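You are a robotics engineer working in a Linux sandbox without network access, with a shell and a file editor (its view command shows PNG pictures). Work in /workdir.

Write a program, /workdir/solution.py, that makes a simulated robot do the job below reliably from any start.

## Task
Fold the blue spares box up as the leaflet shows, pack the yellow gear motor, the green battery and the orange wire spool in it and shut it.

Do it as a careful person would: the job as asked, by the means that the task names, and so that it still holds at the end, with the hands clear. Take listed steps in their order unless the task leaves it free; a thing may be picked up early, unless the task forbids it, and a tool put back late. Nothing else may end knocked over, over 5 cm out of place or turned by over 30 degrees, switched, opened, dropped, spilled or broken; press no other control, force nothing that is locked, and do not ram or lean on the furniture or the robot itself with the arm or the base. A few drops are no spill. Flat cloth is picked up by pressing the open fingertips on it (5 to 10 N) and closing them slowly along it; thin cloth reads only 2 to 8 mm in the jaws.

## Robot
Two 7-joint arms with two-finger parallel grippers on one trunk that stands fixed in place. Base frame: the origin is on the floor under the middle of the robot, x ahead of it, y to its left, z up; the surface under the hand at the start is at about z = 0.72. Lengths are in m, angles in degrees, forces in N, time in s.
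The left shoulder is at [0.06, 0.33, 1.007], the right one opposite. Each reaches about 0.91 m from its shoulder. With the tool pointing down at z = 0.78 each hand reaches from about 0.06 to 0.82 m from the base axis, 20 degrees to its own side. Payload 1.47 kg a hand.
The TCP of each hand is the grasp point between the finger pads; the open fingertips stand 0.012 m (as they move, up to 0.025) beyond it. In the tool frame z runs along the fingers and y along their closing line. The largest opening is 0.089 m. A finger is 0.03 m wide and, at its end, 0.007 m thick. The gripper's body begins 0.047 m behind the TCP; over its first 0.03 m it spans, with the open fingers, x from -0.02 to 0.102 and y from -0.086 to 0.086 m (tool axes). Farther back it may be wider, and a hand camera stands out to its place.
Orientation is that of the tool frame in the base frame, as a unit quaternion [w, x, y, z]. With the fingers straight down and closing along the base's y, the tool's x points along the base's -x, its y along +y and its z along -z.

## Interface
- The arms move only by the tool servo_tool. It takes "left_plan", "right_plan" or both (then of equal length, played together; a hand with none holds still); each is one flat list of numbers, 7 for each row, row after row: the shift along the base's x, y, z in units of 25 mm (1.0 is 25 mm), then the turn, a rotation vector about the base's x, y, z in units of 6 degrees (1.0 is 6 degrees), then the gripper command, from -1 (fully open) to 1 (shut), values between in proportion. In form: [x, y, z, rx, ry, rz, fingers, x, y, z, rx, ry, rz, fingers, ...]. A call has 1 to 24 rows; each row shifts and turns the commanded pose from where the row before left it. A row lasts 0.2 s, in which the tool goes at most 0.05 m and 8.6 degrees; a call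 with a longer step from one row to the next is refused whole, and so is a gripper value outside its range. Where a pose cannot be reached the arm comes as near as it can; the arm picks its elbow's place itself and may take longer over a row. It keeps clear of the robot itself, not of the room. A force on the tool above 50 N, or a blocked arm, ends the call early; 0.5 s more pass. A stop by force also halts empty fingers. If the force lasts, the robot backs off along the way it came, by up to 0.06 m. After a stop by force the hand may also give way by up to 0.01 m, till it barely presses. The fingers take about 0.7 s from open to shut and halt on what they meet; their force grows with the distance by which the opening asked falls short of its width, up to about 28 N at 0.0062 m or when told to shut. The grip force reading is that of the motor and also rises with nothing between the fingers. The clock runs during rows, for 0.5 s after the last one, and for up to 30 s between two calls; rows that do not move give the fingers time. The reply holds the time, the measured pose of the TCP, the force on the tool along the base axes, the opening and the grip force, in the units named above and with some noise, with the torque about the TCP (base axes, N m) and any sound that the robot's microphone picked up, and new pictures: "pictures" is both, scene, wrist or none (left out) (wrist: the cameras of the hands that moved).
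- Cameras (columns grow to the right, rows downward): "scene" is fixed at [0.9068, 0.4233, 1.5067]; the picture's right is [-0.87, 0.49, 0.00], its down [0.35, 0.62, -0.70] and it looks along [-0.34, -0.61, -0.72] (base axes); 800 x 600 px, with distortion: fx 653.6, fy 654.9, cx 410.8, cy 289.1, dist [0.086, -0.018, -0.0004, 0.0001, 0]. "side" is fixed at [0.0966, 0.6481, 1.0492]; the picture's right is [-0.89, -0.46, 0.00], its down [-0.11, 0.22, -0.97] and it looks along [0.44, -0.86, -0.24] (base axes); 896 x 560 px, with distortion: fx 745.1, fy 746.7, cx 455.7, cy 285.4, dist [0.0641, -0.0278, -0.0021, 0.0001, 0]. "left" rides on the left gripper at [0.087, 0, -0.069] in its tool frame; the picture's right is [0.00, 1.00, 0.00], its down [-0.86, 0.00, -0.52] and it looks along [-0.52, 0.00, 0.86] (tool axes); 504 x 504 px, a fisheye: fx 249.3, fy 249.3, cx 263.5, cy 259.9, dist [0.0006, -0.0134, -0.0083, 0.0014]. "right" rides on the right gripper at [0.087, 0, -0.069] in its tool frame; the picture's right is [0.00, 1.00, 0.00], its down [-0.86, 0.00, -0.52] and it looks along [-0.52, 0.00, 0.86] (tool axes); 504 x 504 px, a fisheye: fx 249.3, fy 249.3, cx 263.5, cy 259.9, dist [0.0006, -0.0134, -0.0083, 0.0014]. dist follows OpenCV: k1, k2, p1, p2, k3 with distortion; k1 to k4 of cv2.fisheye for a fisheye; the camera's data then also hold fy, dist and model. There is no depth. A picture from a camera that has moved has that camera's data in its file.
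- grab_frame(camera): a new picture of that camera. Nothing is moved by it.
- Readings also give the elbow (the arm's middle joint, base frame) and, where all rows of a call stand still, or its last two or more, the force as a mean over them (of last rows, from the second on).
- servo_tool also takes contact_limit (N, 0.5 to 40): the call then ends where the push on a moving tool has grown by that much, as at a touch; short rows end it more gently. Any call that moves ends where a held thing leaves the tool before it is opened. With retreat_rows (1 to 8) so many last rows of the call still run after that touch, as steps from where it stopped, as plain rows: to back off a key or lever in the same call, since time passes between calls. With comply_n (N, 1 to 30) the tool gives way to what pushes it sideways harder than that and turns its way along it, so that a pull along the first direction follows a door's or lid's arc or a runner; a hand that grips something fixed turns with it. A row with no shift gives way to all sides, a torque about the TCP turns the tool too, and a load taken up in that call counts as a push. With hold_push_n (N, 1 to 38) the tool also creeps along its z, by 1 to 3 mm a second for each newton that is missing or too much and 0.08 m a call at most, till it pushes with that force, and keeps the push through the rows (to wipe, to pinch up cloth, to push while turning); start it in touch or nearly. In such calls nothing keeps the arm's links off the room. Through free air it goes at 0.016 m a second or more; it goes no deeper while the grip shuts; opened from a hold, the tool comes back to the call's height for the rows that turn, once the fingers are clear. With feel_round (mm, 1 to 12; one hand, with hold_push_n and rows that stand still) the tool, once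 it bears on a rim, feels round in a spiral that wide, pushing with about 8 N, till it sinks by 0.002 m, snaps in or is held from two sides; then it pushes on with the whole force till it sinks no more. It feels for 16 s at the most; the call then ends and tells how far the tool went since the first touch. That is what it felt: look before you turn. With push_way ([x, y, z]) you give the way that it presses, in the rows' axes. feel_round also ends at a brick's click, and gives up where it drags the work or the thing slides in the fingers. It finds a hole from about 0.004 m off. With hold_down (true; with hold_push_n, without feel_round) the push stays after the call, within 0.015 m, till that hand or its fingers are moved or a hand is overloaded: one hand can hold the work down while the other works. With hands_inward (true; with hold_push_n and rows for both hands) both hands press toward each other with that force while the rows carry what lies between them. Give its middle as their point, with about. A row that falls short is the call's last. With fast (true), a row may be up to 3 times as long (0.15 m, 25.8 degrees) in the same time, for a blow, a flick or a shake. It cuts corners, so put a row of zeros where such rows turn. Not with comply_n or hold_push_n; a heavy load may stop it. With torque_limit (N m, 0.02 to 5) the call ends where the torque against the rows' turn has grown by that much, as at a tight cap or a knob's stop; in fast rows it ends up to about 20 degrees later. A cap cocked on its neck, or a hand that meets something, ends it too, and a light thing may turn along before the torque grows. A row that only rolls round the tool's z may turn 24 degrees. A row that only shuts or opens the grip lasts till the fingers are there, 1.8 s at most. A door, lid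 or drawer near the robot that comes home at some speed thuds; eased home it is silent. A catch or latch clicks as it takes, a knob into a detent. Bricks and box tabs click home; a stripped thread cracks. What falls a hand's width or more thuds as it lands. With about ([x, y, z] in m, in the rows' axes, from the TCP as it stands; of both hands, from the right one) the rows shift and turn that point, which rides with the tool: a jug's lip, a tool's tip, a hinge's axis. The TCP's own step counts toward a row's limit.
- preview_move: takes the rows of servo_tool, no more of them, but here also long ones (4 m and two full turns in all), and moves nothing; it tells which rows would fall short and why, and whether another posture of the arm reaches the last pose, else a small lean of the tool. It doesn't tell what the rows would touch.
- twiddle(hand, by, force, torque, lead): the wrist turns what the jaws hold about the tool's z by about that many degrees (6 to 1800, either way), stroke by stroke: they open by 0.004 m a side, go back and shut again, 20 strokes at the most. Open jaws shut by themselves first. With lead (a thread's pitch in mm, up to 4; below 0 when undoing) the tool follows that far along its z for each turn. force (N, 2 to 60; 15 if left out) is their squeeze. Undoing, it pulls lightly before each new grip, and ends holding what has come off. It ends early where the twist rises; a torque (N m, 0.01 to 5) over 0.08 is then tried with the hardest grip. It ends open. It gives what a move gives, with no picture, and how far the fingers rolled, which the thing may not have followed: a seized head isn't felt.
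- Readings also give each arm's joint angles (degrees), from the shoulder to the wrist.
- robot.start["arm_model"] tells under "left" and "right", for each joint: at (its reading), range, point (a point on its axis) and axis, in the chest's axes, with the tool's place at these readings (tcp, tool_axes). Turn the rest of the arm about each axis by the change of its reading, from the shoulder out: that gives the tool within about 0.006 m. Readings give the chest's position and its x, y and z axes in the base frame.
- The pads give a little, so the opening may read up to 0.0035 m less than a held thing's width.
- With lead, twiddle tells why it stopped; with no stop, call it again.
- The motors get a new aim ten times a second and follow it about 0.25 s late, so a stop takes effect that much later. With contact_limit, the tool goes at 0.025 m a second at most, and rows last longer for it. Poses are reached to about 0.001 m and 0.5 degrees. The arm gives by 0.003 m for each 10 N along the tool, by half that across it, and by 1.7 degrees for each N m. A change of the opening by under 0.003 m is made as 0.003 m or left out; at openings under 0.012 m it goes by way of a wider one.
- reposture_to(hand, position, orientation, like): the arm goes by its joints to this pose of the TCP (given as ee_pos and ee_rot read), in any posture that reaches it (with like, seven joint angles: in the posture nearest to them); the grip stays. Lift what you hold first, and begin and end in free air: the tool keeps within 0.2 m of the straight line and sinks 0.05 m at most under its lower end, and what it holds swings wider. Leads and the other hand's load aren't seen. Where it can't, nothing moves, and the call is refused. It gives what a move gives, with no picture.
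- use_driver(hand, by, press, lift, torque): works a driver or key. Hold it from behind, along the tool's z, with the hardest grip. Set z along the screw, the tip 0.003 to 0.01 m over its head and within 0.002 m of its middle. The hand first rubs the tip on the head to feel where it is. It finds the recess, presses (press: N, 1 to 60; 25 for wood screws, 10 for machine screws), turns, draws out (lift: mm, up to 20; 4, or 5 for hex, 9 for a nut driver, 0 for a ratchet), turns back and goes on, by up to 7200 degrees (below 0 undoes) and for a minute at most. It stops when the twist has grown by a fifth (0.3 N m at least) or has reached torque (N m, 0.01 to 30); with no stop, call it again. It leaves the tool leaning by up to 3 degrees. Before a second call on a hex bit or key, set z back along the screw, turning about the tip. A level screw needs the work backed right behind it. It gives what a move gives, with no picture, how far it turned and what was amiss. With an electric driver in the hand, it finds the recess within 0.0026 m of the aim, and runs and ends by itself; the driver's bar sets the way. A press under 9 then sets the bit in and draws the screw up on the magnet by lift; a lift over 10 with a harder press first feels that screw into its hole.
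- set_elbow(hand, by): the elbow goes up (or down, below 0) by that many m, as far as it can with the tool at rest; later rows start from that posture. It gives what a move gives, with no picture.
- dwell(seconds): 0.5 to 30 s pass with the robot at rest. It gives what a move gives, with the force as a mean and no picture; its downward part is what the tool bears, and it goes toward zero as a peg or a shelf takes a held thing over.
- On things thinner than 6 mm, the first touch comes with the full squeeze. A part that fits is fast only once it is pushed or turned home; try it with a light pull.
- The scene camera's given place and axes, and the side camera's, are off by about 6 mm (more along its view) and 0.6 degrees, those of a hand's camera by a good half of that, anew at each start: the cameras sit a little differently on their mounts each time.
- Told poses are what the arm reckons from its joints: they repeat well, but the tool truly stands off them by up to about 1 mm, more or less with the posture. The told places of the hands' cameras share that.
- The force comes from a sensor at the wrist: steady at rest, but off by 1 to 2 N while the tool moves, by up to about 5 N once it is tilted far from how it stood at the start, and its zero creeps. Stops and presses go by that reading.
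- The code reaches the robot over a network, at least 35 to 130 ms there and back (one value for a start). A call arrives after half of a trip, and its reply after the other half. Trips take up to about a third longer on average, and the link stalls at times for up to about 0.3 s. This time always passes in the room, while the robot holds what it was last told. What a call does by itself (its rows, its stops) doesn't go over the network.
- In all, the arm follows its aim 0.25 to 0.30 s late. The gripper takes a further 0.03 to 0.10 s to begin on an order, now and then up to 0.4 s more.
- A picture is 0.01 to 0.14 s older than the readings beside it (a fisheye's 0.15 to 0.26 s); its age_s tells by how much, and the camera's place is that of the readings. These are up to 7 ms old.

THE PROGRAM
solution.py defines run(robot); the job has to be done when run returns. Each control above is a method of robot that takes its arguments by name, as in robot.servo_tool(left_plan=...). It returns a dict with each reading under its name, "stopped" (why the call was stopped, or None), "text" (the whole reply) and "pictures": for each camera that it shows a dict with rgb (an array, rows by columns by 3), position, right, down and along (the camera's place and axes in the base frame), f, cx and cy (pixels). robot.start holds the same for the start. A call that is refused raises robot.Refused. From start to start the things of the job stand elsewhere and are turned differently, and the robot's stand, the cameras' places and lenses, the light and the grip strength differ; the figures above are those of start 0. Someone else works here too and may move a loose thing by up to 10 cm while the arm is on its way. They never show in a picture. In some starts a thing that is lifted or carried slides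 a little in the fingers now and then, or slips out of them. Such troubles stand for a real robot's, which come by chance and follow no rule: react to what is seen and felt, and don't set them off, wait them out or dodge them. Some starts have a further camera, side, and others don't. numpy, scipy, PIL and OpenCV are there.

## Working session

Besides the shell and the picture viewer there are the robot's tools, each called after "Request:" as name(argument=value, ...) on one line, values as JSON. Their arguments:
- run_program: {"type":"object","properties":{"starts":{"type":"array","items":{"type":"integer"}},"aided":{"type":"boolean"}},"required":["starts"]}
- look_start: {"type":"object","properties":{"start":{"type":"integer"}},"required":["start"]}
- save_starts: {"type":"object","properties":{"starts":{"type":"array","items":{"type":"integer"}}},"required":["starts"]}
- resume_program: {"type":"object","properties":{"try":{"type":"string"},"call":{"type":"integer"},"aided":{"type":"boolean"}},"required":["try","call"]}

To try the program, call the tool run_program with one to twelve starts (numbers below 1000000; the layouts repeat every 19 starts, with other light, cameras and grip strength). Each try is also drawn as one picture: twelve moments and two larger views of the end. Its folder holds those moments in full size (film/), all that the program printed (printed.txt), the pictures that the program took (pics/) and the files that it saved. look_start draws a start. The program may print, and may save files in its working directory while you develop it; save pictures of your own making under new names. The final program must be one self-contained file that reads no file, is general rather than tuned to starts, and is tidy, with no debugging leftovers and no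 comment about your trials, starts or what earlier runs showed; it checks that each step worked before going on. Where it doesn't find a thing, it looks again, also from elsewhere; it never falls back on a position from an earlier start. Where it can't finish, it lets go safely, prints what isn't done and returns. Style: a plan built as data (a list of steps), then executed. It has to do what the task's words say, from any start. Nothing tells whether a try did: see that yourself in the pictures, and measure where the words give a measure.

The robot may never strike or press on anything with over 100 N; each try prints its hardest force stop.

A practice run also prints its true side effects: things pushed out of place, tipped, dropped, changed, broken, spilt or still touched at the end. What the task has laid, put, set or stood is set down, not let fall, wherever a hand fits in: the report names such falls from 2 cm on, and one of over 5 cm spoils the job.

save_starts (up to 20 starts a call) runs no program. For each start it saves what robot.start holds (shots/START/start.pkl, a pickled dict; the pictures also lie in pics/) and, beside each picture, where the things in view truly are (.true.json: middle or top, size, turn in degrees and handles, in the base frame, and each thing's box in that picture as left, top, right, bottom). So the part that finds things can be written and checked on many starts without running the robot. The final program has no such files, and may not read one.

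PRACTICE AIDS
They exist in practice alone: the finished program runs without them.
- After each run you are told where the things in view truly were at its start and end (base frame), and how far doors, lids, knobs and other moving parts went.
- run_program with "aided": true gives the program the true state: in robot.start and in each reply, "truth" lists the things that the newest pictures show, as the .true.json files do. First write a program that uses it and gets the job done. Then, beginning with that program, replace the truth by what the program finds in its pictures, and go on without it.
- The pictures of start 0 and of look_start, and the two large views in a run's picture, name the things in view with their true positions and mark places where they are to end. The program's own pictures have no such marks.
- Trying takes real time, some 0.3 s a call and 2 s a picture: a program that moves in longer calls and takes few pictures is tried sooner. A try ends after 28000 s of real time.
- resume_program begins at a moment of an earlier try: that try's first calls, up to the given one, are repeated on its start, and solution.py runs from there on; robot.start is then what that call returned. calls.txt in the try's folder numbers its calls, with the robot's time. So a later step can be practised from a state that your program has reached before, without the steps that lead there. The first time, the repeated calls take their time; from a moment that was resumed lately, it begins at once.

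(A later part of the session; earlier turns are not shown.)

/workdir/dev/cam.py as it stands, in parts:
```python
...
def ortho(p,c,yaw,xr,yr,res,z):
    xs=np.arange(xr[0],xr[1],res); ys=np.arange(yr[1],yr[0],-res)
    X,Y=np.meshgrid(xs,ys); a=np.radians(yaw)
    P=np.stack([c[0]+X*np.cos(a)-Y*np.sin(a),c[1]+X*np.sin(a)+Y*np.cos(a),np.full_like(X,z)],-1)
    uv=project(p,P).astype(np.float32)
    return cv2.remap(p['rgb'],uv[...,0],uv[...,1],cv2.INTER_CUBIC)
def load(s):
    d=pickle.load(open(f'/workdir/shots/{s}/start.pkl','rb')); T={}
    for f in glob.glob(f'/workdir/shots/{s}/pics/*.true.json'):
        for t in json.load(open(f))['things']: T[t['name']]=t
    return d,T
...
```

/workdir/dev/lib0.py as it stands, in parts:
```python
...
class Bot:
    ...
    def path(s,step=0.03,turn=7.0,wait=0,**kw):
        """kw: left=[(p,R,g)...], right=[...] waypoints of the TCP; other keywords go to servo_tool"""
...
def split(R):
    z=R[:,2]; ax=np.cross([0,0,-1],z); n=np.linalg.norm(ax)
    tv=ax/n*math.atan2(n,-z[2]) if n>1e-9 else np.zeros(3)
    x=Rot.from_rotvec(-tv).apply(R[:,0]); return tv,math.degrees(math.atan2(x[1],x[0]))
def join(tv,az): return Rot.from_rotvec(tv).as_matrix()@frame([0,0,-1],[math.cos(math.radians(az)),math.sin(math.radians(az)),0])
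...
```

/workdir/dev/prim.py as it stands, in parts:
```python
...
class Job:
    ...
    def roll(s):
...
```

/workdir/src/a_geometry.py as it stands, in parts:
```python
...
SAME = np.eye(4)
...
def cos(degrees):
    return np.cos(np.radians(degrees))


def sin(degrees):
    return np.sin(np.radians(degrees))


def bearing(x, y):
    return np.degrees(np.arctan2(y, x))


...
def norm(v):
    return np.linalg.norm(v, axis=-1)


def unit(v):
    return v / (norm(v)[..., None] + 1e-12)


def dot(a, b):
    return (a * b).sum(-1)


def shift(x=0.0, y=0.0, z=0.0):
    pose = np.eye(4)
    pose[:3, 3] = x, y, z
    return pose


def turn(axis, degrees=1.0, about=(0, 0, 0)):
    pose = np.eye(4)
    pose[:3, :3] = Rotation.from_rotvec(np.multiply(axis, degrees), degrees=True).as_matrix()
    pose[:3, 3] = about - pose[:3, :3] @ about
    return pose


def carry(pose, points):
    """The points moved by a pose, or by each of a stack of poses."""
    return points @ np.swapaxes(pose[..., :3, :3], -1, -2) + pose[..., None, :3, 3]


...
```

View /workdir/pics/views.png

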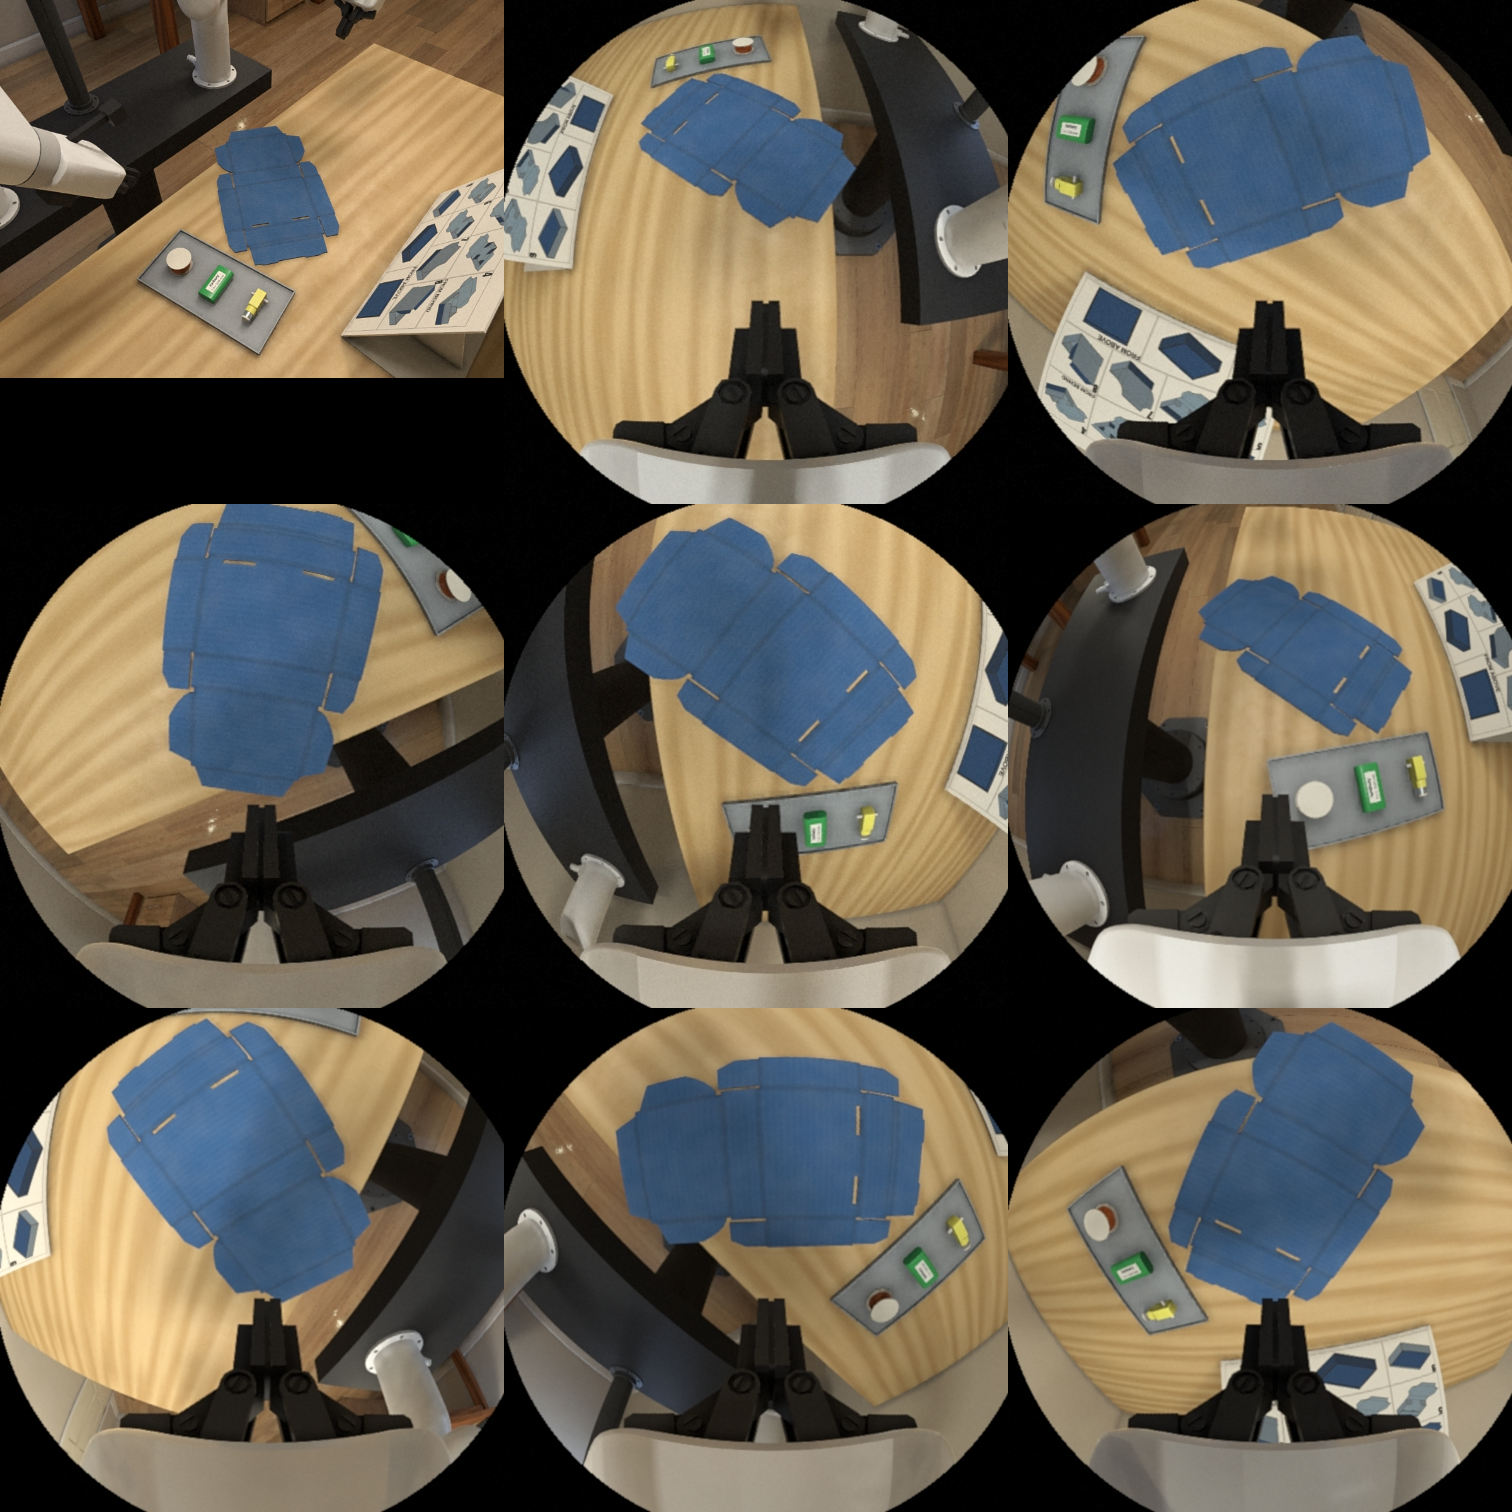

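Request:
save_starts(starts=[19,20,21,22,23,24,25,26,27,28,29,30,31,32,33,34,35,36,37,38])

```text
shots/19: start.pkl, pics/000_scene.true.json, pics/000_right.true.json, pics/000_left.true.json, pics/000_side.true.json
shots/20: start.pkl, pics/000_scene.true.json, pics/000_right.true.json, pics/000_left.true.json, pics/000_side.true.json
shots/21: start.pkl, pics/000_scene.true.json, pics/000_right.true.json, pics/000_left.true.json, pics/000_side.true.json
shots/22: start.pkl, pics/000_scene.true.json, pics/000_right.true.json, pics/000_left.true.json, pics/000_side.true.json
shots/23: start.pkl, pics/000_scene.true.json, pics/000_right.true.json, pics/000_left.true.json, pics/000_side.true.json
shots/24: start.pkl, pics/000_scene.true.json, pics/000_right.true.json, pics/000_left.true.json, pics/000_side.true.json
shots/25: start.pkl, pics/000_scene.true.json, pics/000_right.true.json, pics/000_left.true.json, pics/000_side.true.json
shots/26: start.pkl, pics/000_scene.true.json, pics/000_right.true.json, pics/000_left.true.json, pics/000_side.true.json
shots/27: start.pkl, pics/000_scene.true.json, pics/000_right.true.json, pics/000_left.true.json, pics/000_side.true.json
shots/28: start.pkl, pics/000_scene.true.json, pics/000_right.true.json, pics/000_left.true.json, pics/000_side.true.json
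shots/29: start.pkl, pics/000_scene.true.json, pics/000_right.true.json, pics/000_left.true.json, pics/000_side.true.json
shots/30: start.pkl, pics/000_scene.true.json, pics/000_right.true.json, pics/000_left.true.json, pics/000_side.true.json
shots/31: start.pkl, pics/000_scene.true.json, pics/000_right.true.json, pics/000_left.true.json, pics/000_side.true.json
shots/32: start.pkl, pics/000_scene.true.json, pics/000_right.true.json, pics/000_left.true.json, pics/000_side.true.json
shots/33: start.pkl, pics/000_scene.true.json, pics/000_right.true.json, pics/000_left.true.json, pics/000_side.true.json
shots/34: start.pkl, pics/000_scene.true.json, pics/000_right.true.json, pics/000_left.true.json, pics/000_side.true.json
shots/35: start.pkl, pics/000_scene.true.json, pics/000_right.true.json, pics/000_left.true.json, pics/000_side.true.json
shots/36: start.pkl, pics/000_scene.true.json, pics/000_right.true.json, pics/000_left.true.json, pics/000_side.true.json
shots/37: start.pkl, pics/000_scene.true.json, pics/000_right.true.json, pics/000_left.true.json, pics/000_side.true.json
shots/38: start.pkl, pics/000_scene.true.json, pics/000_right.true.json, pics/000_left.true.json, pics/000_side.true.json
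```

Request:
save_starts(starts=[39,40,41,42,43,44,45,46,47,48,49,50,51,52,53,54,55,56,57,58])

```text
shots/39: start.pkl, pics/000_scene.true.json, pics/000_right.true.json, pics/000_left.true.json, pics/000_side.true.json
shots/40: start.pkl, pics/000_scene.true.json, pics/000_right.true.json, pics/000_left.true.json, pics/000_side.true.json
shots/41: start.pkl, pics/000_scene.true.json, pics/000_right.true.json, pics/000_left.true.json, pics/000_side.true.json
shots/42: start.pkl, pics/000_scene.true.json, pics/000_right.true.json, pics/000_left.true.json, pics/000_side.true.json
shots/43: start.pkl, pics/000_scene.true.json, pics/000_right.true.json, pics/000_left.true.json, pics/000_side.true.json
shots/44: start.pkl, pics/000_scene.true.json, pics/000_right.true.json, pics/000_left.true.json, pics/000_side.true.json
shots/45: start.pkl, pics/000_scene.true.json, pics/000_right.true.json, pics/000_left.true.json, pics/000_side.true.json
shots/46: start.pkl, pics/000_scene.true.json, pics/000_right.true.json, pics/000_left.true.json, pics/000_side.true.json
shots/47: start.pkl, pics/000_scene.true.json, pics/000_right.true.json, pics/000_left.true.json, pics/000_side.true.json
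shots/48: start.pkl, pics/000_scene.true.json, pics/000_right.true.json, pics/000_left.true.json, pics/000_side.true.json
shots/49: start.pkl, pics/000_scene.true.json, pics/000_right.true.json, pics/000_left.true.json, pics/000_side.true.json
shots/50: start.pkl, pics/000_scene.true.json, pics/000_right.true.json, pics/000_left.true.json, pics/000_side.true.json
shots/51: start.pkl, pics/000_scene.true.json, pics/000_right.true.json, pics/000_left.true.json, pics/000_side.true.json
shots/52: start.pkl, pics/000_scene.true.json, pics/000_right.true.json, pics/000_left.true.json, pics/000_side.true.json
shots/53: start.pkl, pics/000_scene.true.json, pics/000_right.true.json, pics/000_left.true.json, pics/000_side.true.json
shots/54: start.pkl, pics/000_scene.true.json, pics/000_right.true.json, pics/000_left.true.json, pics/000_side.true.json
shots/55: start.pkl, pics/000_scene.true.json, pics/000_right.true.json, pics/000_left.true.json, pics/000_side.true.json
shots/56: start.pkl, pics/000_scene.true.json, pics/000_right.true.json, pics/000_left.true.json, pics/000_side.true.json
shots/57: start.pkl, pics/000_scene.true.json, pics/000_right.true.json, pics/000_left.true.json, pics/000_side.true.json
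shots/58: start.pkl, pics/000_scene.true.json, pics/000_right.true.json, pics/000_left.true.json, pics/000_side.true.json
```

```bash
cd /workdir && python3 - <<'E'
import sys; sys.path.insert(0,'dev')
from cam import *
np.set_printoptions(suppress=True,linewidth=200,precision=2)
rows=[];tiles=[]
for s in range(59):
    d,T=load(s); b=T['blue spares box']
    for c in ('scene','left','right'):
        p=d['pictures'][c]; im=p['rgb'].astype(float)+6; L=np.log(im); br=L[...,2]-L[...,0]
        o=ortho(p,b['centre'],b['yaw'],(-.06,.06),(-.04,.15),.002,.722).astype(float)+6
        o=o.reshape(-1,3); m=np.log(o[:,2]/o[:,0])>0.3
        card=np.median(o[m],0) if m.sum()>200 else np.full(3,np.nan)
        w=(br<-0.3)&(im[...,0]>110); tab=np.median(im[w],0)
        rows.append([*card,np.log(card[2]/card[0]),np.log(card[1]/card[0]),*tab,np.log(tab[2]/tab[0]),np.log(tab[1]/tab[0])])
    tiles.append(cv2.resize(d['pictures']['left' if s%2 else 'right']['rgb'],(200,200),interpolation=cv2.INTER_AREA))
    if s>=19:
        d0,T0=load(s%19); 
        if s<26: print(s,b['centre'],b['yaw'],T0['blue spares box']['centre'],T0['blue spares box']['yaw'],np.round(d['pictures']['scene']['position'],2),np.round(d0['pictures']['scene']['position'],2),d['left_ee_pos'],d0['left_ee_pos'])
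R=np.array(rows)
for q in (0,5,50,95,100): print(q,np.nanpercentile(R,q,axis=0))
tiles.append(tiles[0]*0)
cv2.imwrite('pics/light.png',np.vstack([np.hstack(tiles[i:i+10]) for i in range(0,60,10)])[...,::-1])
E
```

```text
19 [0.554, 0.058, 0.721] 180.0 [0.554, 0.058, 0.721] 180.0 [0.82 0.49 1.5 ] [0.91 0.42 1.51] [0.3905, 0.0278, 1.0607] [0.5579, 0.1339, 0.9562]
20 [0.404, 0.122, 0.721] 5.0 [0.404, 0.122, 0.721] 5.0 [ 0.7  -0.46  1.45] [-0.02 -0.44  1.46] [0.6112, 0.1665, 0.9692] [0.5272, 0.0939, 1.0186]
21 [0.482, 0.108, 0.721] 54.0 [0.482, 0.108, 0.721] 54.0 [0.24 0.67 1.42] [ 0.86 -0.37  1.48] [0.4607, 0.2134, 0.9678] [0.4621, 0.1885, 0.9549]
22 [0.444, 0.013, 0.721] -54.0 [0.444, 0.013, 0.721] -54.0 [0.49 0.51 1.44] [0.35 0.44 1.49] [0.4564, 0.0772, 0.9666] [0.3884, 0.0422, 1.0623]
23 [0.489, 0.028, 0.721] 43.0 [0.489, 0.028, 0.721] 43.0 [0.03 0.57 1.32] [0.31 0.6  1.43] [0.4522, 0.0969, 1.0179] [0.5363, 0.1537, 0.9757]
24 [0.508, 0.16, 0.721] -107.0 [0.508, 0.16, 0.721] -107.0 [0.19 1.03 1.48] [0.49 1.02 1.58] [0.5832, 0.2655, 0.9747] [0.4476, 0.2511, 1.0308]
25 [0.527, 0.143, 0.721] -60.0 [0.527, 0.143, 0.721] -60.0 [0.55 0.68 1.37] [1.02 0.53 1.34] [0.4288, 0.1745, 1.0015] [0.5595, 0.2368, 0.9736]
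0 [ 56.    79.   107.     0.48   0.24 140.   119.    87.    -0.67  -0.27]
5 [ 63.    88.   120.     0.55   0.28 158.   130.8   93.    -0.59  -0.24]
50 [ 74.   105.   144.     0.64   0.34 190.   159.   113.    -0.52  -0.19]
95 [104.2  143.2  189.2    0.74   0.39 242.2  200.2  144.    -0.44  -0.15]
100 [117.   162.   216.     0.82   0.46 256.   211.   154.    -0.37  -0.09]
```

View /workdir/pics/light.png

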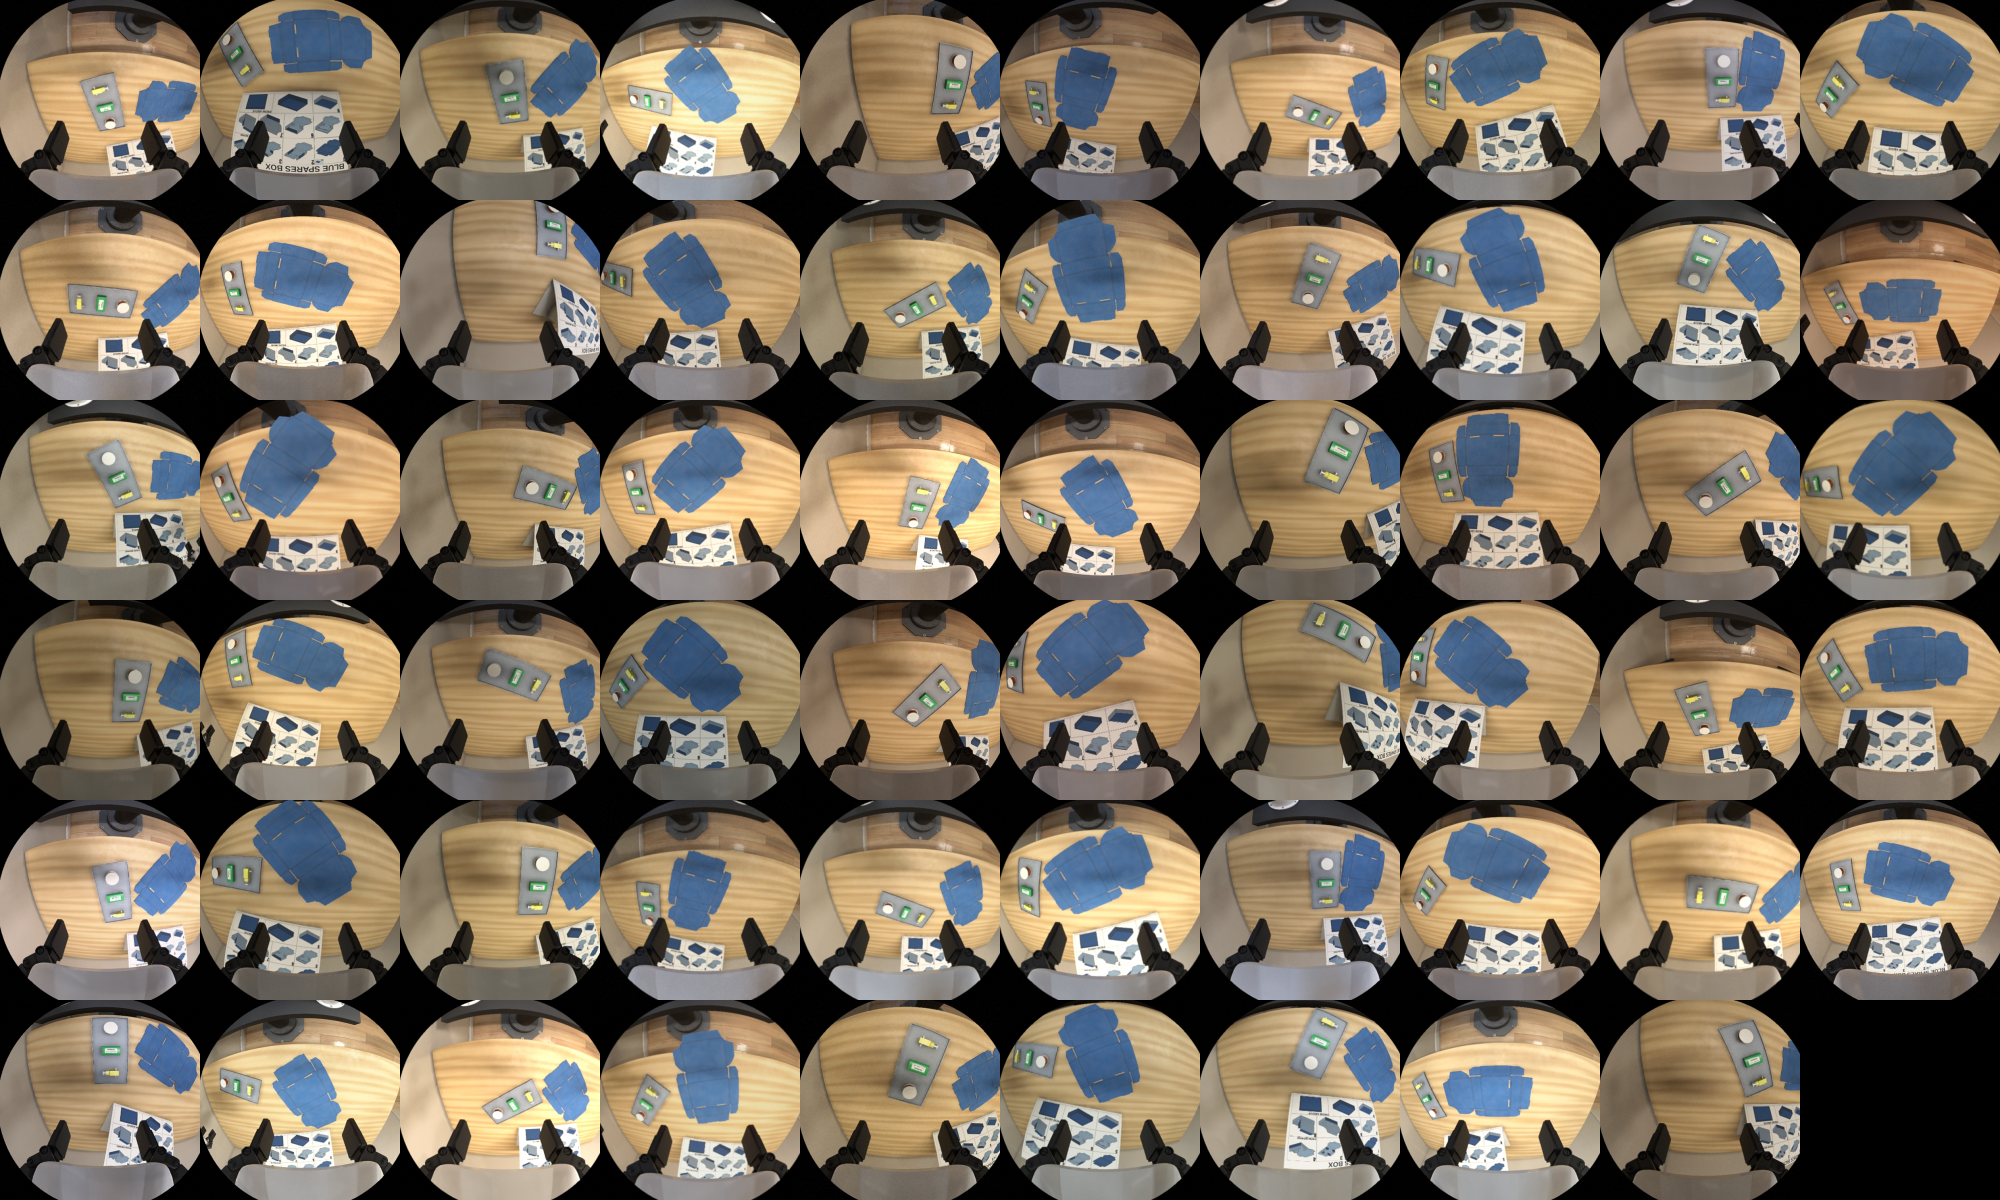

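```bash
cd /workdir && cat > src/b_blank.py <<'E'


# ---------------------------------------------------------------- the box

CARD = 3.0
WALL = 44.0


def both_halves(half):
    return half + [(-x, y) for x, y in half[::-1]]


def left_and_right(name, parent, crease, outward, outline):
    return {f'{side} {name}': (parent.format(side), (sign * crease[0], crease[1]), 90 - sign * (90 - outward),
                               [(sign * x, y) for x, y in outline])
            for side, sign in (('right', 1), ('left', -1))}


# The flat blank, with the origin under the middle of its base and y toward the lid. For each panel:
# the panel that it hangs on, a point on its crease, the bearing in which it lies from there, and its outline.
PANELS = {
    'base': (None, (0, 0), 0, both_halves([(81.5, -61.5), (81.5, 61.5)])),
    **left_and_right('side', 'base', (81.5, 0), 0, [(81.5, -58.3), (121.2, -58.3), (121.2, 58.3), (81.5, 58.3)]),
    **left_and_right('front ear', '{} side', (81.5, -58.3), -90,
                     [(84, -58.3), (84, -109), (109.5, -109), (119.5, -89), (119.5, -58.3)]),
    **left_and_right('back ear', '{} side', (81.5, 58.3), 90,
                     [(84, 58.3), (84, 109), (109.5, 109), (119.5, 89), (119.5, 58.3)]),
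    'front wall': ('base', (0, -61.5), -90, both_halves([(81.5, -61.5), (81.5, -102.5)])),
    'wall top': ('front wall', (0, -102.5), -90, both_halves([(78, -102.5), (78, -109.2)])),
    'inner wall': ('wall top', (0, -109.2), -90,
                   both_halves([(75.3, -109.2), (75.3, -147.2), (62, -147.2), (61, -150.5), (29, -150.5), (28, -147.2)])),
    'back wall': ('base', (0, 61.5), 90, both_halves([(80.5, 61.5), (80.5, 102.6)])),
    'lid': ('back wall', (0, 102.6), 90, both_halves([(77, 102.6), (77, 215.5)])),
    **left_and_right('wing', 'lid', (77, 159.4), 0,
                     [(77, 110.5), (92, 118), (104, 131), (109, 146), (109, 196.5), (77, 209)]),
    'tuck': ('lid', (0, 215.5), 90, both_halves([(70.5, 215.5), (70.5, 232), (60, 249.5)])),
}


def panel_poses(shape):
    """Where each panel is, for the crease angles in `shape` (flat where it has none)."""
    poses = {None: SAME}
    for name, (parent, crease, outward, _) in PANELS.items():
        poses[name] = poses[parent] @ turn((sin(outward), -cos(outward), 0), shape.get(name, 0), (*crease, CARD / 2))
    return np.array([poses[name] for name in PANELS])


def sample_blank():
    """Points along the panels' outlines with their directions, and points spread over the panels."""
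    rim, faces = [], []
    for index, (_, _, _, outline) in enumerate(PANELS.values()):
        corners = np.array(outline, float)
        for a, b in zip(corners, np.roll(corners, -1, 0)):
            count = int(norm(b - a) / 5) + 1
            rim += [(index, *(a + (b - a) * (k + 0.5) / count), *unit(b - a)) for k in range(count)]
        grid = [np.linspace(low + 2, high - 2, int((high - low) / 16) + 2) for low, high in zip(corners.min(0), corners.max(0))]
        faces += [(index, *point) for point in itertools.product(*grid)
                  if cv2.pointPolygonTest(np.float32(corners), point, False) >= 0]
    return np.array(rim), np.array(faces)


RIM, FACES = sample_blank()


def folded(shape, samples, height=CARD / 2):
    """The samples of the flat blank, at a height in the card, where they lie in a folded shape."""
    flat = np.c_[samples[:, 1:3], np.broadcast_to(height, len(samples)), np.ones(len(samples))]
    return np.einsum('nij,nj->ni', panel_poses(shape)[samples[:, 0].astype(int)], flat)[:, :3]
E
cat > src/c_vision.py <<'E'


# ---------------------------------------------------------------- seeing

TABLE_COLOUR = np.float32([190, 159, 113])
CELL = 5.0
GRID_X, GRID_Y = np.arange(100, 950, CELL), np.arange(-650, 750, CELL)


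def grid_at(height):
    return np.stack(np.broadcast_arrays(GRID_X[:, None], GRID_Y, height), -1)


def cells(points):
    """Indices into a map of the table."""
    return tuple(np.clip((points[..., k] - axis[0]) / CELL + 0.5, 0, len(axis) - 1).astype(int)
                 for k, axis in enumerate((GRID_X, GRID_Y)))


class Camera:
    """What is learnt about a camera: how it sits off its told place, and its colour cast."""

    def __init__(self):
        self.mount = SAME
        self.gain = None


class View:
    """One picture."""

    def __init__(self, camera, picture):
        self.camera, self.lens = camera, picture
        self.told = shift(*1000 * np.array(picture['position']))
        self.told[:3, :3] = np.transpose([picture['right'], picture['down'], picture['along']])
        rgb = picture['rgb'].astype(np.float32) + 6
        if camera.gain is None:
            camera.gain = TABLE_COLOUR / np.median(rgb[(rgb[..., 2] < 0.74 * rgb[..., 0]) & (rgb[..., 0] > 90)], 0)
        self.rgb = cv2.GaussianBlur(rgb * camera.gain, (0, 0), 0.7)
        red, _, blue = np.moveaxis(self.rgb, -1, 0)
        self.tint = blue - red
        self.card = (blue > 1.42 * red) & (blue > 32)
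        self.bare = (blue < 0.72 * red) & (red > 40)

    def pixels(self, points, mount=None):
        pose = self.told @ (self.camera.mount if mount is None else mount)
        x, y, z = np.moveaxis((points - pose[:3, 3]) @ pose[:3, :3], -1, 0)
        k = self.lens['dist']
        if self.lens['model'] == 'fisheye':
            off = np.hypot(x, y) + 1e-9
            angle = np.minimum(np.arctan2(off, z), 1.5)
            scale = angle * np.polyval([*k[3::-1], 1], angle ** 2) / off
            u, v = x * scale, y * scale
        else:
            x, y = (np.clip(w / np.maximum(z, 1), -1.2, 1.2) for w in (x, y))
            square = x * x + y * y
            scale = np.polyval([k[4], k[1], k[0], 1], square)
            u = x * scale + 2 * k[2] * x * y + k[3] * (square + 2 * x * x)
            v = y * scale + 2 * k[3] * x * y + k[2] * (square + 2 * y * y)
        return np.stack([self.lens['f'] * u + self.lens['cx'], self.lens['fy'] * v + self.lens['cy']], -1)

    def read(self, image, points):
        return sample(image, self.pixels(points))

    def silhouette(self, place, shape):
        """The rim samples that should show against the table: which, on what face, their pixels and outward normals."""
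        low, high = (self.pixels(carry(place, folded(shape, RIM, height))) for height in (0, CARD))
        ahead = self.pixels(carry(place, folded(shape, np.c_[RIM[:, 0], RIM[:, 1:3] + RIM[:, 3:5]], 0))) - low
        mask = np.zeros(np.multiply(self.card.shape, 3), np.uint8)
        for index in range(len(PANELS)):
            a, b = (np.int32(np.rint(3 * face[RIM[:, 0] == index])) for face in (low, high))
            for polygons in ([a], [b], list(np.stack([a, b, np.roll(b, 1, 0), np.roll(a, 1, 0)], 1))):
                cv2.fillPoly(mask, polygons, 1)
        which = np.tile(np.arange(len(RIM)), 2)
        normal = np.concatenate([unit(ahead)[:, ::-1] * signs for signs in ((1, -1), (-1, 1))])
        upper = dot((high - low)[which], normal) > 0
        spot = np.where(upper[:, None], high[which], low[which])
        keep = (norm(ahead)[which] > 0.3 * np.median(norm(ahead))) & (sample(mask, 3 * (spot - 2.5 * normal)[None])[0] > 0.5)
        keep &= sample(mask, 3 * (spot + np.array([1.0, 2.5, 4])[:, None, None] * normal)).max(0) < 0.5
        return which[keep], CARD * upper[keep], spot[keep], normal[keep]

    def edges(self, spot, normal, reach):
        """How far along each normal the card gives way to the table (nan where not), and where the picture says otherwise."""
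        steps = np.arange(-reach - 2.5, reach + 3, 0.5)
        line = spot[:, None] + steps[:, None] * normal[:, None]
        tint, card, bare = (sample(image, line) for image in (self.tint, self.card, self.bare))
        bend = tint[:, 5:-5] - (tint[:, :-10] + tint[:, 10:]) / 2
        edge = (bend[:, :-1] > 0) & (bend[:, 1:] <= 0) & (card[:, :-11] > 0.5) & (bare[:, 11:] > 0.5)
        offset = np.where(edge, steps[5:-6] + 0.5 * bend[:, :-1] / (np.abs(np.diff(bend)) + 1e-6), np.inf)
        offset = np.take_along_axis(offset, np.abs(offset).argmin(1)[:, None], 1)[:, 0]
        middle = len(steps) // 2
        return np.where(edge.any(1), offset, np.nan), (bare[:, middle - 5] > 0.5) | (card[:, middle + 5] > 0.5)


def sample(image, pixels):
    if not pixels.size:
        return np.zeros(pixels.shape[:-1] + image.shape[2:])
    return cv2.remap(image if image.dtype == np.uint8 else np.float32(image), np.float32(pixels), None, cv2.INTER_LINEAR)


def agreement(views, place, shape):
    """How many points of the model's outline the pictures bear out, and how many they speak against."""
    counts = np.zeros(2)
    for view in views:
        offset, against = view.edges(*view.silhouette(place, shape)[2:], 2)
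        counts += np.isfinite(offset).sum(), (against & np.isnan(offset)).sum()
    return counts


def fit(views, place, shape, creases=(), cameras=(), reaches=(10, 6, 4, 2, 2)):
    """Bring the model's outline onto the pictures' by moving the box and the named creases.

    With `cameras`, their mounts and the table's height are found as well.
    """
    spread = np.r_[30, 30, 10, 10 if cameras else 1e-3, [12] * len(creases), [6, 6, 6, 0.6, 0.6, 0.6] * len(cameras)]

    def model(values):
        mounts = values[4 + len(creases):].reshape(-1, 6)
        return (place @ shift(*values[[0, 1, 3]]) @ turn(Z, values[2]),
                {**shape, **{name: shape.get(name, 0) + change for name, change in zip(creases, values[4:])}},
                {camera: shift(*mount[:3]) @ turn(mount[3:]) for camera, mount in zip(cameras, mounts)})

    def misses(values, matches):
        at, angles, mounts = model(values)
        return np.concatenate([dot(view.pixels(carry(at, folded(angles, RIM[which], face)), mounts.get(view.camera)) - seen, normal)
                               for view, which, face, seen, normal in matches])

    values = np.zeros(len(spread))
    for reach in reaches:
        at, angles, _ = model(values)
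        matches = []
        for view in views:
            which, face, spot, normal = view.silhouette(at, angles)
            offset = view.edges(spot, normal, reach)[0]
            found = np.isfinite(offset)
            matches.append((view, which[found], face[found], (spot + offset[:, None] * normal)[found], normal[found]))
        miss = misses(values, matches)
        slopes = np.transpose([(misses(values + 0.01 * nudge, matches) - miss) / 0.01 for nudge in np.eye(len(values))])
        change = np.zeros(len(values))
        for _ in range(4):
            weighted = slopes.T / (1 + ((miss + slopes @ change) * 4 / reach) ** 2)
            change = -np.linalg.solve(weighted @ slopes + np.diag(spread ** -2.0), weighted @ miss + values / spread ** 2)
        values = values + change
        for camera, mount in model(values)[2].items():
            camera.mount = mount
    return model(values)[:2]


def search(views, shape, table, turns):
    """Where on the table, at one of the turns, a box of this shape covers the most card and the least wood."""
    points = folded(shape, FACES)
    levels, level = np.unique(np.rint(points[:, 2] / 10), return_inverse=True)
    votes = np.array([sum(view.read(view.card - 2.0 * view.bare, grid_at(table + 10 * height)) for view in views)
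                      for height in levels])
    votes = np.pad(votes, ((0, 0), (60, 60), (60, 60)))
    best = []
    for degrees in turns:
        offsets = np.int32(np.rint(carry(turn(Z, degrees), points)[:, :2] / CELL)) + 60
        score = sum(votes[k, i:i + len(GRID_X), j:j + len(GRID_Y)] for k, (i, j) in zip(level, offsets))
        i, j = np.unravel_index(score.argmax(), score.shape)
        best.append((score[i, j], GRID_X[i], GRID_Y[j], degrees))
    _, x, y, degrees = max(best)
    return shift(x, y, table) @ turn(Z, degrees)
E
cat > dev/vlib.py <<'E'
import glob,json,pickle,os,time
from PIL import Image
src=''.join(open('/workdir/src/'+f).read() for f in sorted(os.listdir('/workdir/src')) if f.endswith('.py'))
exec(compile(src,'all.py','exec'))
np.set_printoptions(suppress=True,linewidth=200,precision=2)
def loadpic(path):
    p=json.load(open(path.replace('.png','.json'))); p['rgb']=np.array(Image.open(path).convert('RGB')); return p
def load(s):
    d=pickle.load(open(f'/workdir/shots/{s}/start.pkl','rb')); T={}
    for f in glob.glob(f'/workdir/shots/{s}/pics/*.true.json'):
        for t in json.load(open(f))['things']: T[t['name']]=t
    return d,T
def runviews(run,lo=0,hi=10**6,cams=None):
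    cams=cams if cams is not None else {}
    V=[]
    for f in sorted(glob.glob(f'/workdir/runs/{run}/pics/*.png'),key=lambda f:int(os.path.basename(f).split('_')[0])):
        n,c=os.path.basename(f)[:-4].split('_')
        if lo<=int(n)<=hi and c!='side':
            v=View(cams.setdefault(c,Camera()),loadpic(f)); v.name=c; v.n=int(n); V.append(v)
    return V,cams
def xyyaw(p): return np.array([*p[:3,3],bearing(p[0,0],p[1,0])])
def draw(view,place,shape,scale=2,crop=True):
    im=cv2.resize(view.lens['rgb'],None,fx=scale,fy=scale,interpolation=cv2.INTER_CUBIC)
    w,f,sp,n=view.silhouette(place,shape); off,ag=view.edges(sp,n,2)
    for p,o,a in zip(sp,off,ag): cv2.circle(im,tuple(np.int32(np.rint((p+0.5)*scale-0.5))),1,(0,255,0) if np.isfinite(o) else (255,0,0) if a else (255,255,0),-1)
    if crop and len(sp):
        c=(sp.min(0)+sp.max(0))/2*scale; r=(sp.max(0)-sp.min(0)).max()/2*scale+20
        im=cv2.warpAffine(im,np.float32([[250/r,0,250-c[0]*250/r],[0,250/r,250-c[1]*250/r]]),(500,500),flags=cv2.INTER_AREA)
    return im
def sheet(ims,path,n=4):
    ims=list(ims)
    while len(ims)%n: ims.append(ims[0]*0)
    cv2.imwrite(path,np.vstack([np.hstack(ims[i:i+n]) for i in range(0,len(ims),n)])[...,::-1])
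E
cat > dev/t1.py <<'E'
exec(open('/workdir/dev/vlib.py').read())
out=[];orth=[]
for run,s in (('045_start2',2),('045_start18',18),('045_start8',8),('045_start5',5)):
    V,cams=runviews(run,1,28); b=load(s)[1]['blue spares box']
    t=time.time(); p=search(V,{},720,range(0,360,4)); t1=time.time()
    print(run,len(V),'true',b['centre'],b['yaw'],'coarse',xyyaw(p),'%.1fs'%(t1-t))
    p,_=fit(V,p,{},cameras=list(cams.values()),reaches=(12,8,5,3,2,2)); print('  fit',xyyaw(p),agreement(V,p,{}),'%.1fs'%(time.time()-t1))
    for k,c in cams.items(): print('   ',k,c.mount[:3,3],Rotation.from_matrix(c.mount[:3,:3]).as_rotvec(degrees=True))
    print('   single',*[ (xyyaw(fit([v],p,{},reaches=(3,2))[0])-xyyaw(p))[[0,1,3]] for v in V])
    for v in V[1:]:
        w,f,sp,n=v.silhouette(p,{}); off,ag=v.edges(sp,n,3)
        q=v.pixels(carry(p,folded({},np.c_[RIM[w,0],RIM[w,1:3]+RIM[w][:,[4,3]]*[1,-1]],f))); k=dot(q-sp,n)
        out.append(np.c_[w,off/np.abs(k),np.abs(k)])
        xs=np.arange(-130,130,0.25); ys=np.arange(260,-160,-0.25); G=np.stack(np.broadcast_arrays(xs,ys[:,None],2.5),-1)
        if norm(v.told[:2,3]-(p@[0,50,0,1])[:2])<120: orth.append(v.read(v.rgb,carry(p,G)))
o=np.vstack(out); o=o[np.isfinite(o[:,1])&(o[:,2]>0.5)]
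names=list(PANELS); key={}
for w,d,k in o:
    r=RIM[int(w)]; key.setdefault((names[int(r[0])],round(r[3],2),round(r[4],2),round(r[1]*r[4]-r[2]*r[3],0)),[]).append(d)
for k,v in sorted(key.items()):
    if len(v)>8: print(k,len(v),'%.2f +- %.2f'%(np.median(v),np.std(v)))
im=np.clip(np.median(orth,0),0,255).astype(np.uint8).copy()
for _,_,_,ol in PANELS.values(): cv2.polylines(im,[np.int32([((x+130)*4,(260-y)*4) for x,y in ol])],True,(255,0,0),1)
cv2.imwrite('/workdir/pics/ortho.png',im[...,::-1])
E
python3 dev/t1.py
```

```text
045_start2 9 true [0.482, 0.108, 0.721] 54.0 coarse [485. 105. 720.  52.] 0.7s
  fit [482.04 107.57 719.12  53.96] [2218.   10.] 0.8s
    scene [5.85 4.69 7.11] [ 0.41 -0.41 -0.42]
    left [ 2.04 -4.98  9.76] [ 0.22 -0.32 -0.03]
    right [-1.27 -1.09  2.52] [-0.19  0.19 -0.98]
   single [-0.   -0.01 -0.03] [ 0.58 -0.42 -0.  ] [-0.2   1.03 -0.23] [-0.59  1.04 -0.26] [-0.06  0.87 -0.24] [-0.41 -0.06  0.15] [-0.32 -1.54  0.02] [-0.05 -0.73  0.07] [-0.45 -1.15 -0.12]
045_start18 9 true [0.394, 0.276, 0.721] -44.0 coarse [395. 275. 720. -44.] 0.8s
  fit [393.97 274.4  718.9  -44.53] [2161.    4.] 0.8s
    scene [-0.87 -0.38  2.87] [ 0.19  0.69 -0.16]
    left [-2.63 -0.04  1.16] [ 0.23 -0.09  0.62]
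    right [-0.38  1.    0.82] [-0.13 -0.2   0.35]
   single [0.04 0.03 0.01] [ 0.02 -0.05  0.14] [-0.13 -0.6  -0.05] [-0.98 -1.36  0.03] [-0.58 -0.53  0.02] [ 1.45  1.26 -0.02] [0.77 0.9  0.05] [ 0.71  1.   -0.11] [0.95 1.01 0.02]
045_start8 9 true [0.363, 0.038, 0.721] -92.0 coarse [365.  40. 720. -92.] 0.8s
  fit [362.26  38.5  722.11 -92.35] [2019.    8.] 0.8s
    scene [2.9  6.22 3.43] [-0.05 -0.03  0.4 ]
    left [ 4.53  0.31 -2.66] [0.09 0.12 0.07]
    right [1.83 1.99 2.19] [-0.27 -0.29 -0.35]
   single [ 0.  0. -0.] [-0.4  -0.09 -0.06] [-0.24 -0.37 -0.05] [-0.35 -0.89  0.06] [-0.89 -0.52 -0.02] [ 0.26 -0.1   0.27] [0.57 0.65 0.22] [0.5  0.7  0.04] [0.8  1.01 0.18]
045_start5 9 true [0.508, 0.16, 0.721] -107.0 coarse [ 510.  160.  720. -108.] 0.8s
  fit [ 509.41  159.82  722.24 -108.17] [2187.    8.] 0.8s
    scene [-5.17 -0.64  3.84] [0.55 0.36 0.53]
    left [-0.3   0.44  3.  ] [ 0.1  -0.15  1.36]
    right [-2.77  4.77  1.08] [ 0.13 -0.18  1.32]
   single [-0.07 -0.07  0.08] [ 0.08 -0.07 -0.24] [ 0.11 -0.37  0.08] [ 0.15 -0.57 -0.15] [-0.33 -0.52  0.26] [-0.23 -0.02 -0.13] [-0.27  0.26  0.09] [ 0.07  0.82 -0.06] [0.43 0.42 0.07]
('inner wall', np.float64(-1.0), np.float64(0.0), np.float64(-150.0)) 349 -1.31 +- 0.99
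('inner wall', np.float64(-1.0), np.float64(0.0), np.float64(-147.0)) 460 -0.72 +- 0.99
('inner wall', np.float64(-0.29), np.float64(-0.96), np.float64(-102.0)) 12 -1.29 +- 0.97
('inner wall', np.float64(-0.29), np.float64(0.96), np.float64(-102.0)) 16 -0.82 +- 1.00
('inner wall', np.float64(0.0), np.float64(-1.0), np.float64(-75.0)) 176 1.34 +- 1.03
('inner wall', np.float64(0.0), np.float64(1.0), np.float64(-75.0)) 191 1.33 +- 1.13
('left back ear', np.float64(-1.0), np.float64(0.0), np.float64(109.0)) 143 -1.73 +- 0.79
('left back ear', np.float64(-0.45), np.float64(-0.89), np.float64(147.0)) 116 -0.59 +- 0.82
('left back ear', np.float64(0.0), np.float64(-1.0), np.float64(119.0)) 196 0.20 +- 0.92
('left front ear', np.float64(-1.0), np.float64(0.0), np.float64(-109.0)) 140 0.37 +- 1.07
('left front ear', np.float64(-0.45), np.float64(0.89), np.float64(-147.0)) 135 0.52 +- 0.95
('left front ear', np.float64(0.0), np.float64(1.0), np.float64(-119.0)) 189 0.07 +- 0.88
('left side', np.float64(0.0), np.float64(1.0), np.float64(-121.0)) 664 0.29 +- 0.88
('left wing', np.float64(-0.89), np.float64(0.45), np.float64(64.0)) 55 0.67 +- 0.92
('left wing', np.float64(-0.68), np.float64(0.73), np.float64(12.0)) 101 -0.92 +- 1.09
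('left wing', np.float64(-0.32), np.float64(0.95), np.float64(-57.0)) 104 -1.05 +- 1.18
('left wing', np.float64(0.0), np.float64(1.0), np.float64(-109.0)) 219 0.16 +- 0.78
('left wing', np.float64(0.93), np.float64(0.36), np.float64(-223.0)) 125 0.58 +- 0.87
('lid', np.float64(-1.0), np.float64(0.0), np.float64(215.0)) 38 1.17 +- 0.79
('lid', np.float64(0.0), np.float64(-1.0), np.float64(77.0)) 25 0.51 +- 1.21
('lid', np.float64(0.0), np.float64(1.0), np.float64(77.0)) 34 0.26 +- 1.04
('right back ear', np.float64(0.0), np.float64(-1.0), np.float64(-119.0)) 154 0.21 +- 0.70
('right back ear', np.float64(0.45), np.float64(-0.89), np.float64(-147.0)) 125 -0.46 +- 0.80
('right back ear', np.float64(1.0), np.float64(0.0), np.float64(-109.0)) 134 -1.40 +- 0.79
('right front ear', np.float64(0.0), np.float64(1.0), np.float64(119.0)) 196 0.04 +- 0.65
('right front ear', np.float64(0.45), np.float64(0.89), np.float64(147.0)) 140 0.44 +- 0.77
('right front ear', np.float64(1.0), np.float64(0.0), np.float64(109.0)) 147 0.42 +- 0.88
('right side', np.float64(0.0), np.float64(1.0), np.float64(121.0)) 631 0.25 +- 0.66
('right wing', np.float64(-0.93), np.float64(0.36), np.float64(223.0)) 165 0.90 +- 0.91
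('right wing', np.float64(0.0), np.float64(1.0), np.float64(109.0)) 253 0.17 +- 0.82
('right wing', np.float64(0.32), np.float64(0.95), np.float64(57.0)) 107 -1.17 +- 1.11
('right wing', np.float64(0.68), np.float64(0.73), np.float64(-12.0)) 108 -1.14 +- 1.11
('right wing', np.float64(0.89), np.float64(0.45), np.float64(-64.0)) 66 0.78 +- 1.00
('tuck', np.float64(-1.0), np.float64(0.0), np.float64(249.0)) 489 -0.35 +- 0.82
('tuck', np.float64(-0.51), np.float64(-0.86), np.float64(180.0)) 110 -2.04 +- 1.40
('tuck', np.float64(-0.51), np.float64(0.86), np.float64(180.0)) 107 -2.13 +- 1.32
('tuck', np.float64(0.0), np.float64(-1.0), np.float64(70.0)) 70 -1.29 +- 1.58
('tuck', np.float64(0.0), np.float64(1.0), np.float64(70.0)) 68 -1.64 +- 1.50
('wall top', np.float64(0.0), np.float64(-1.0), np.float64(-78.0)) 28 -0.37 +- 0.74
('wall top', np.float64(0.0), np.float64(1.0), np.float64(-78.0)) 22 -0.28 +- 0.80
```

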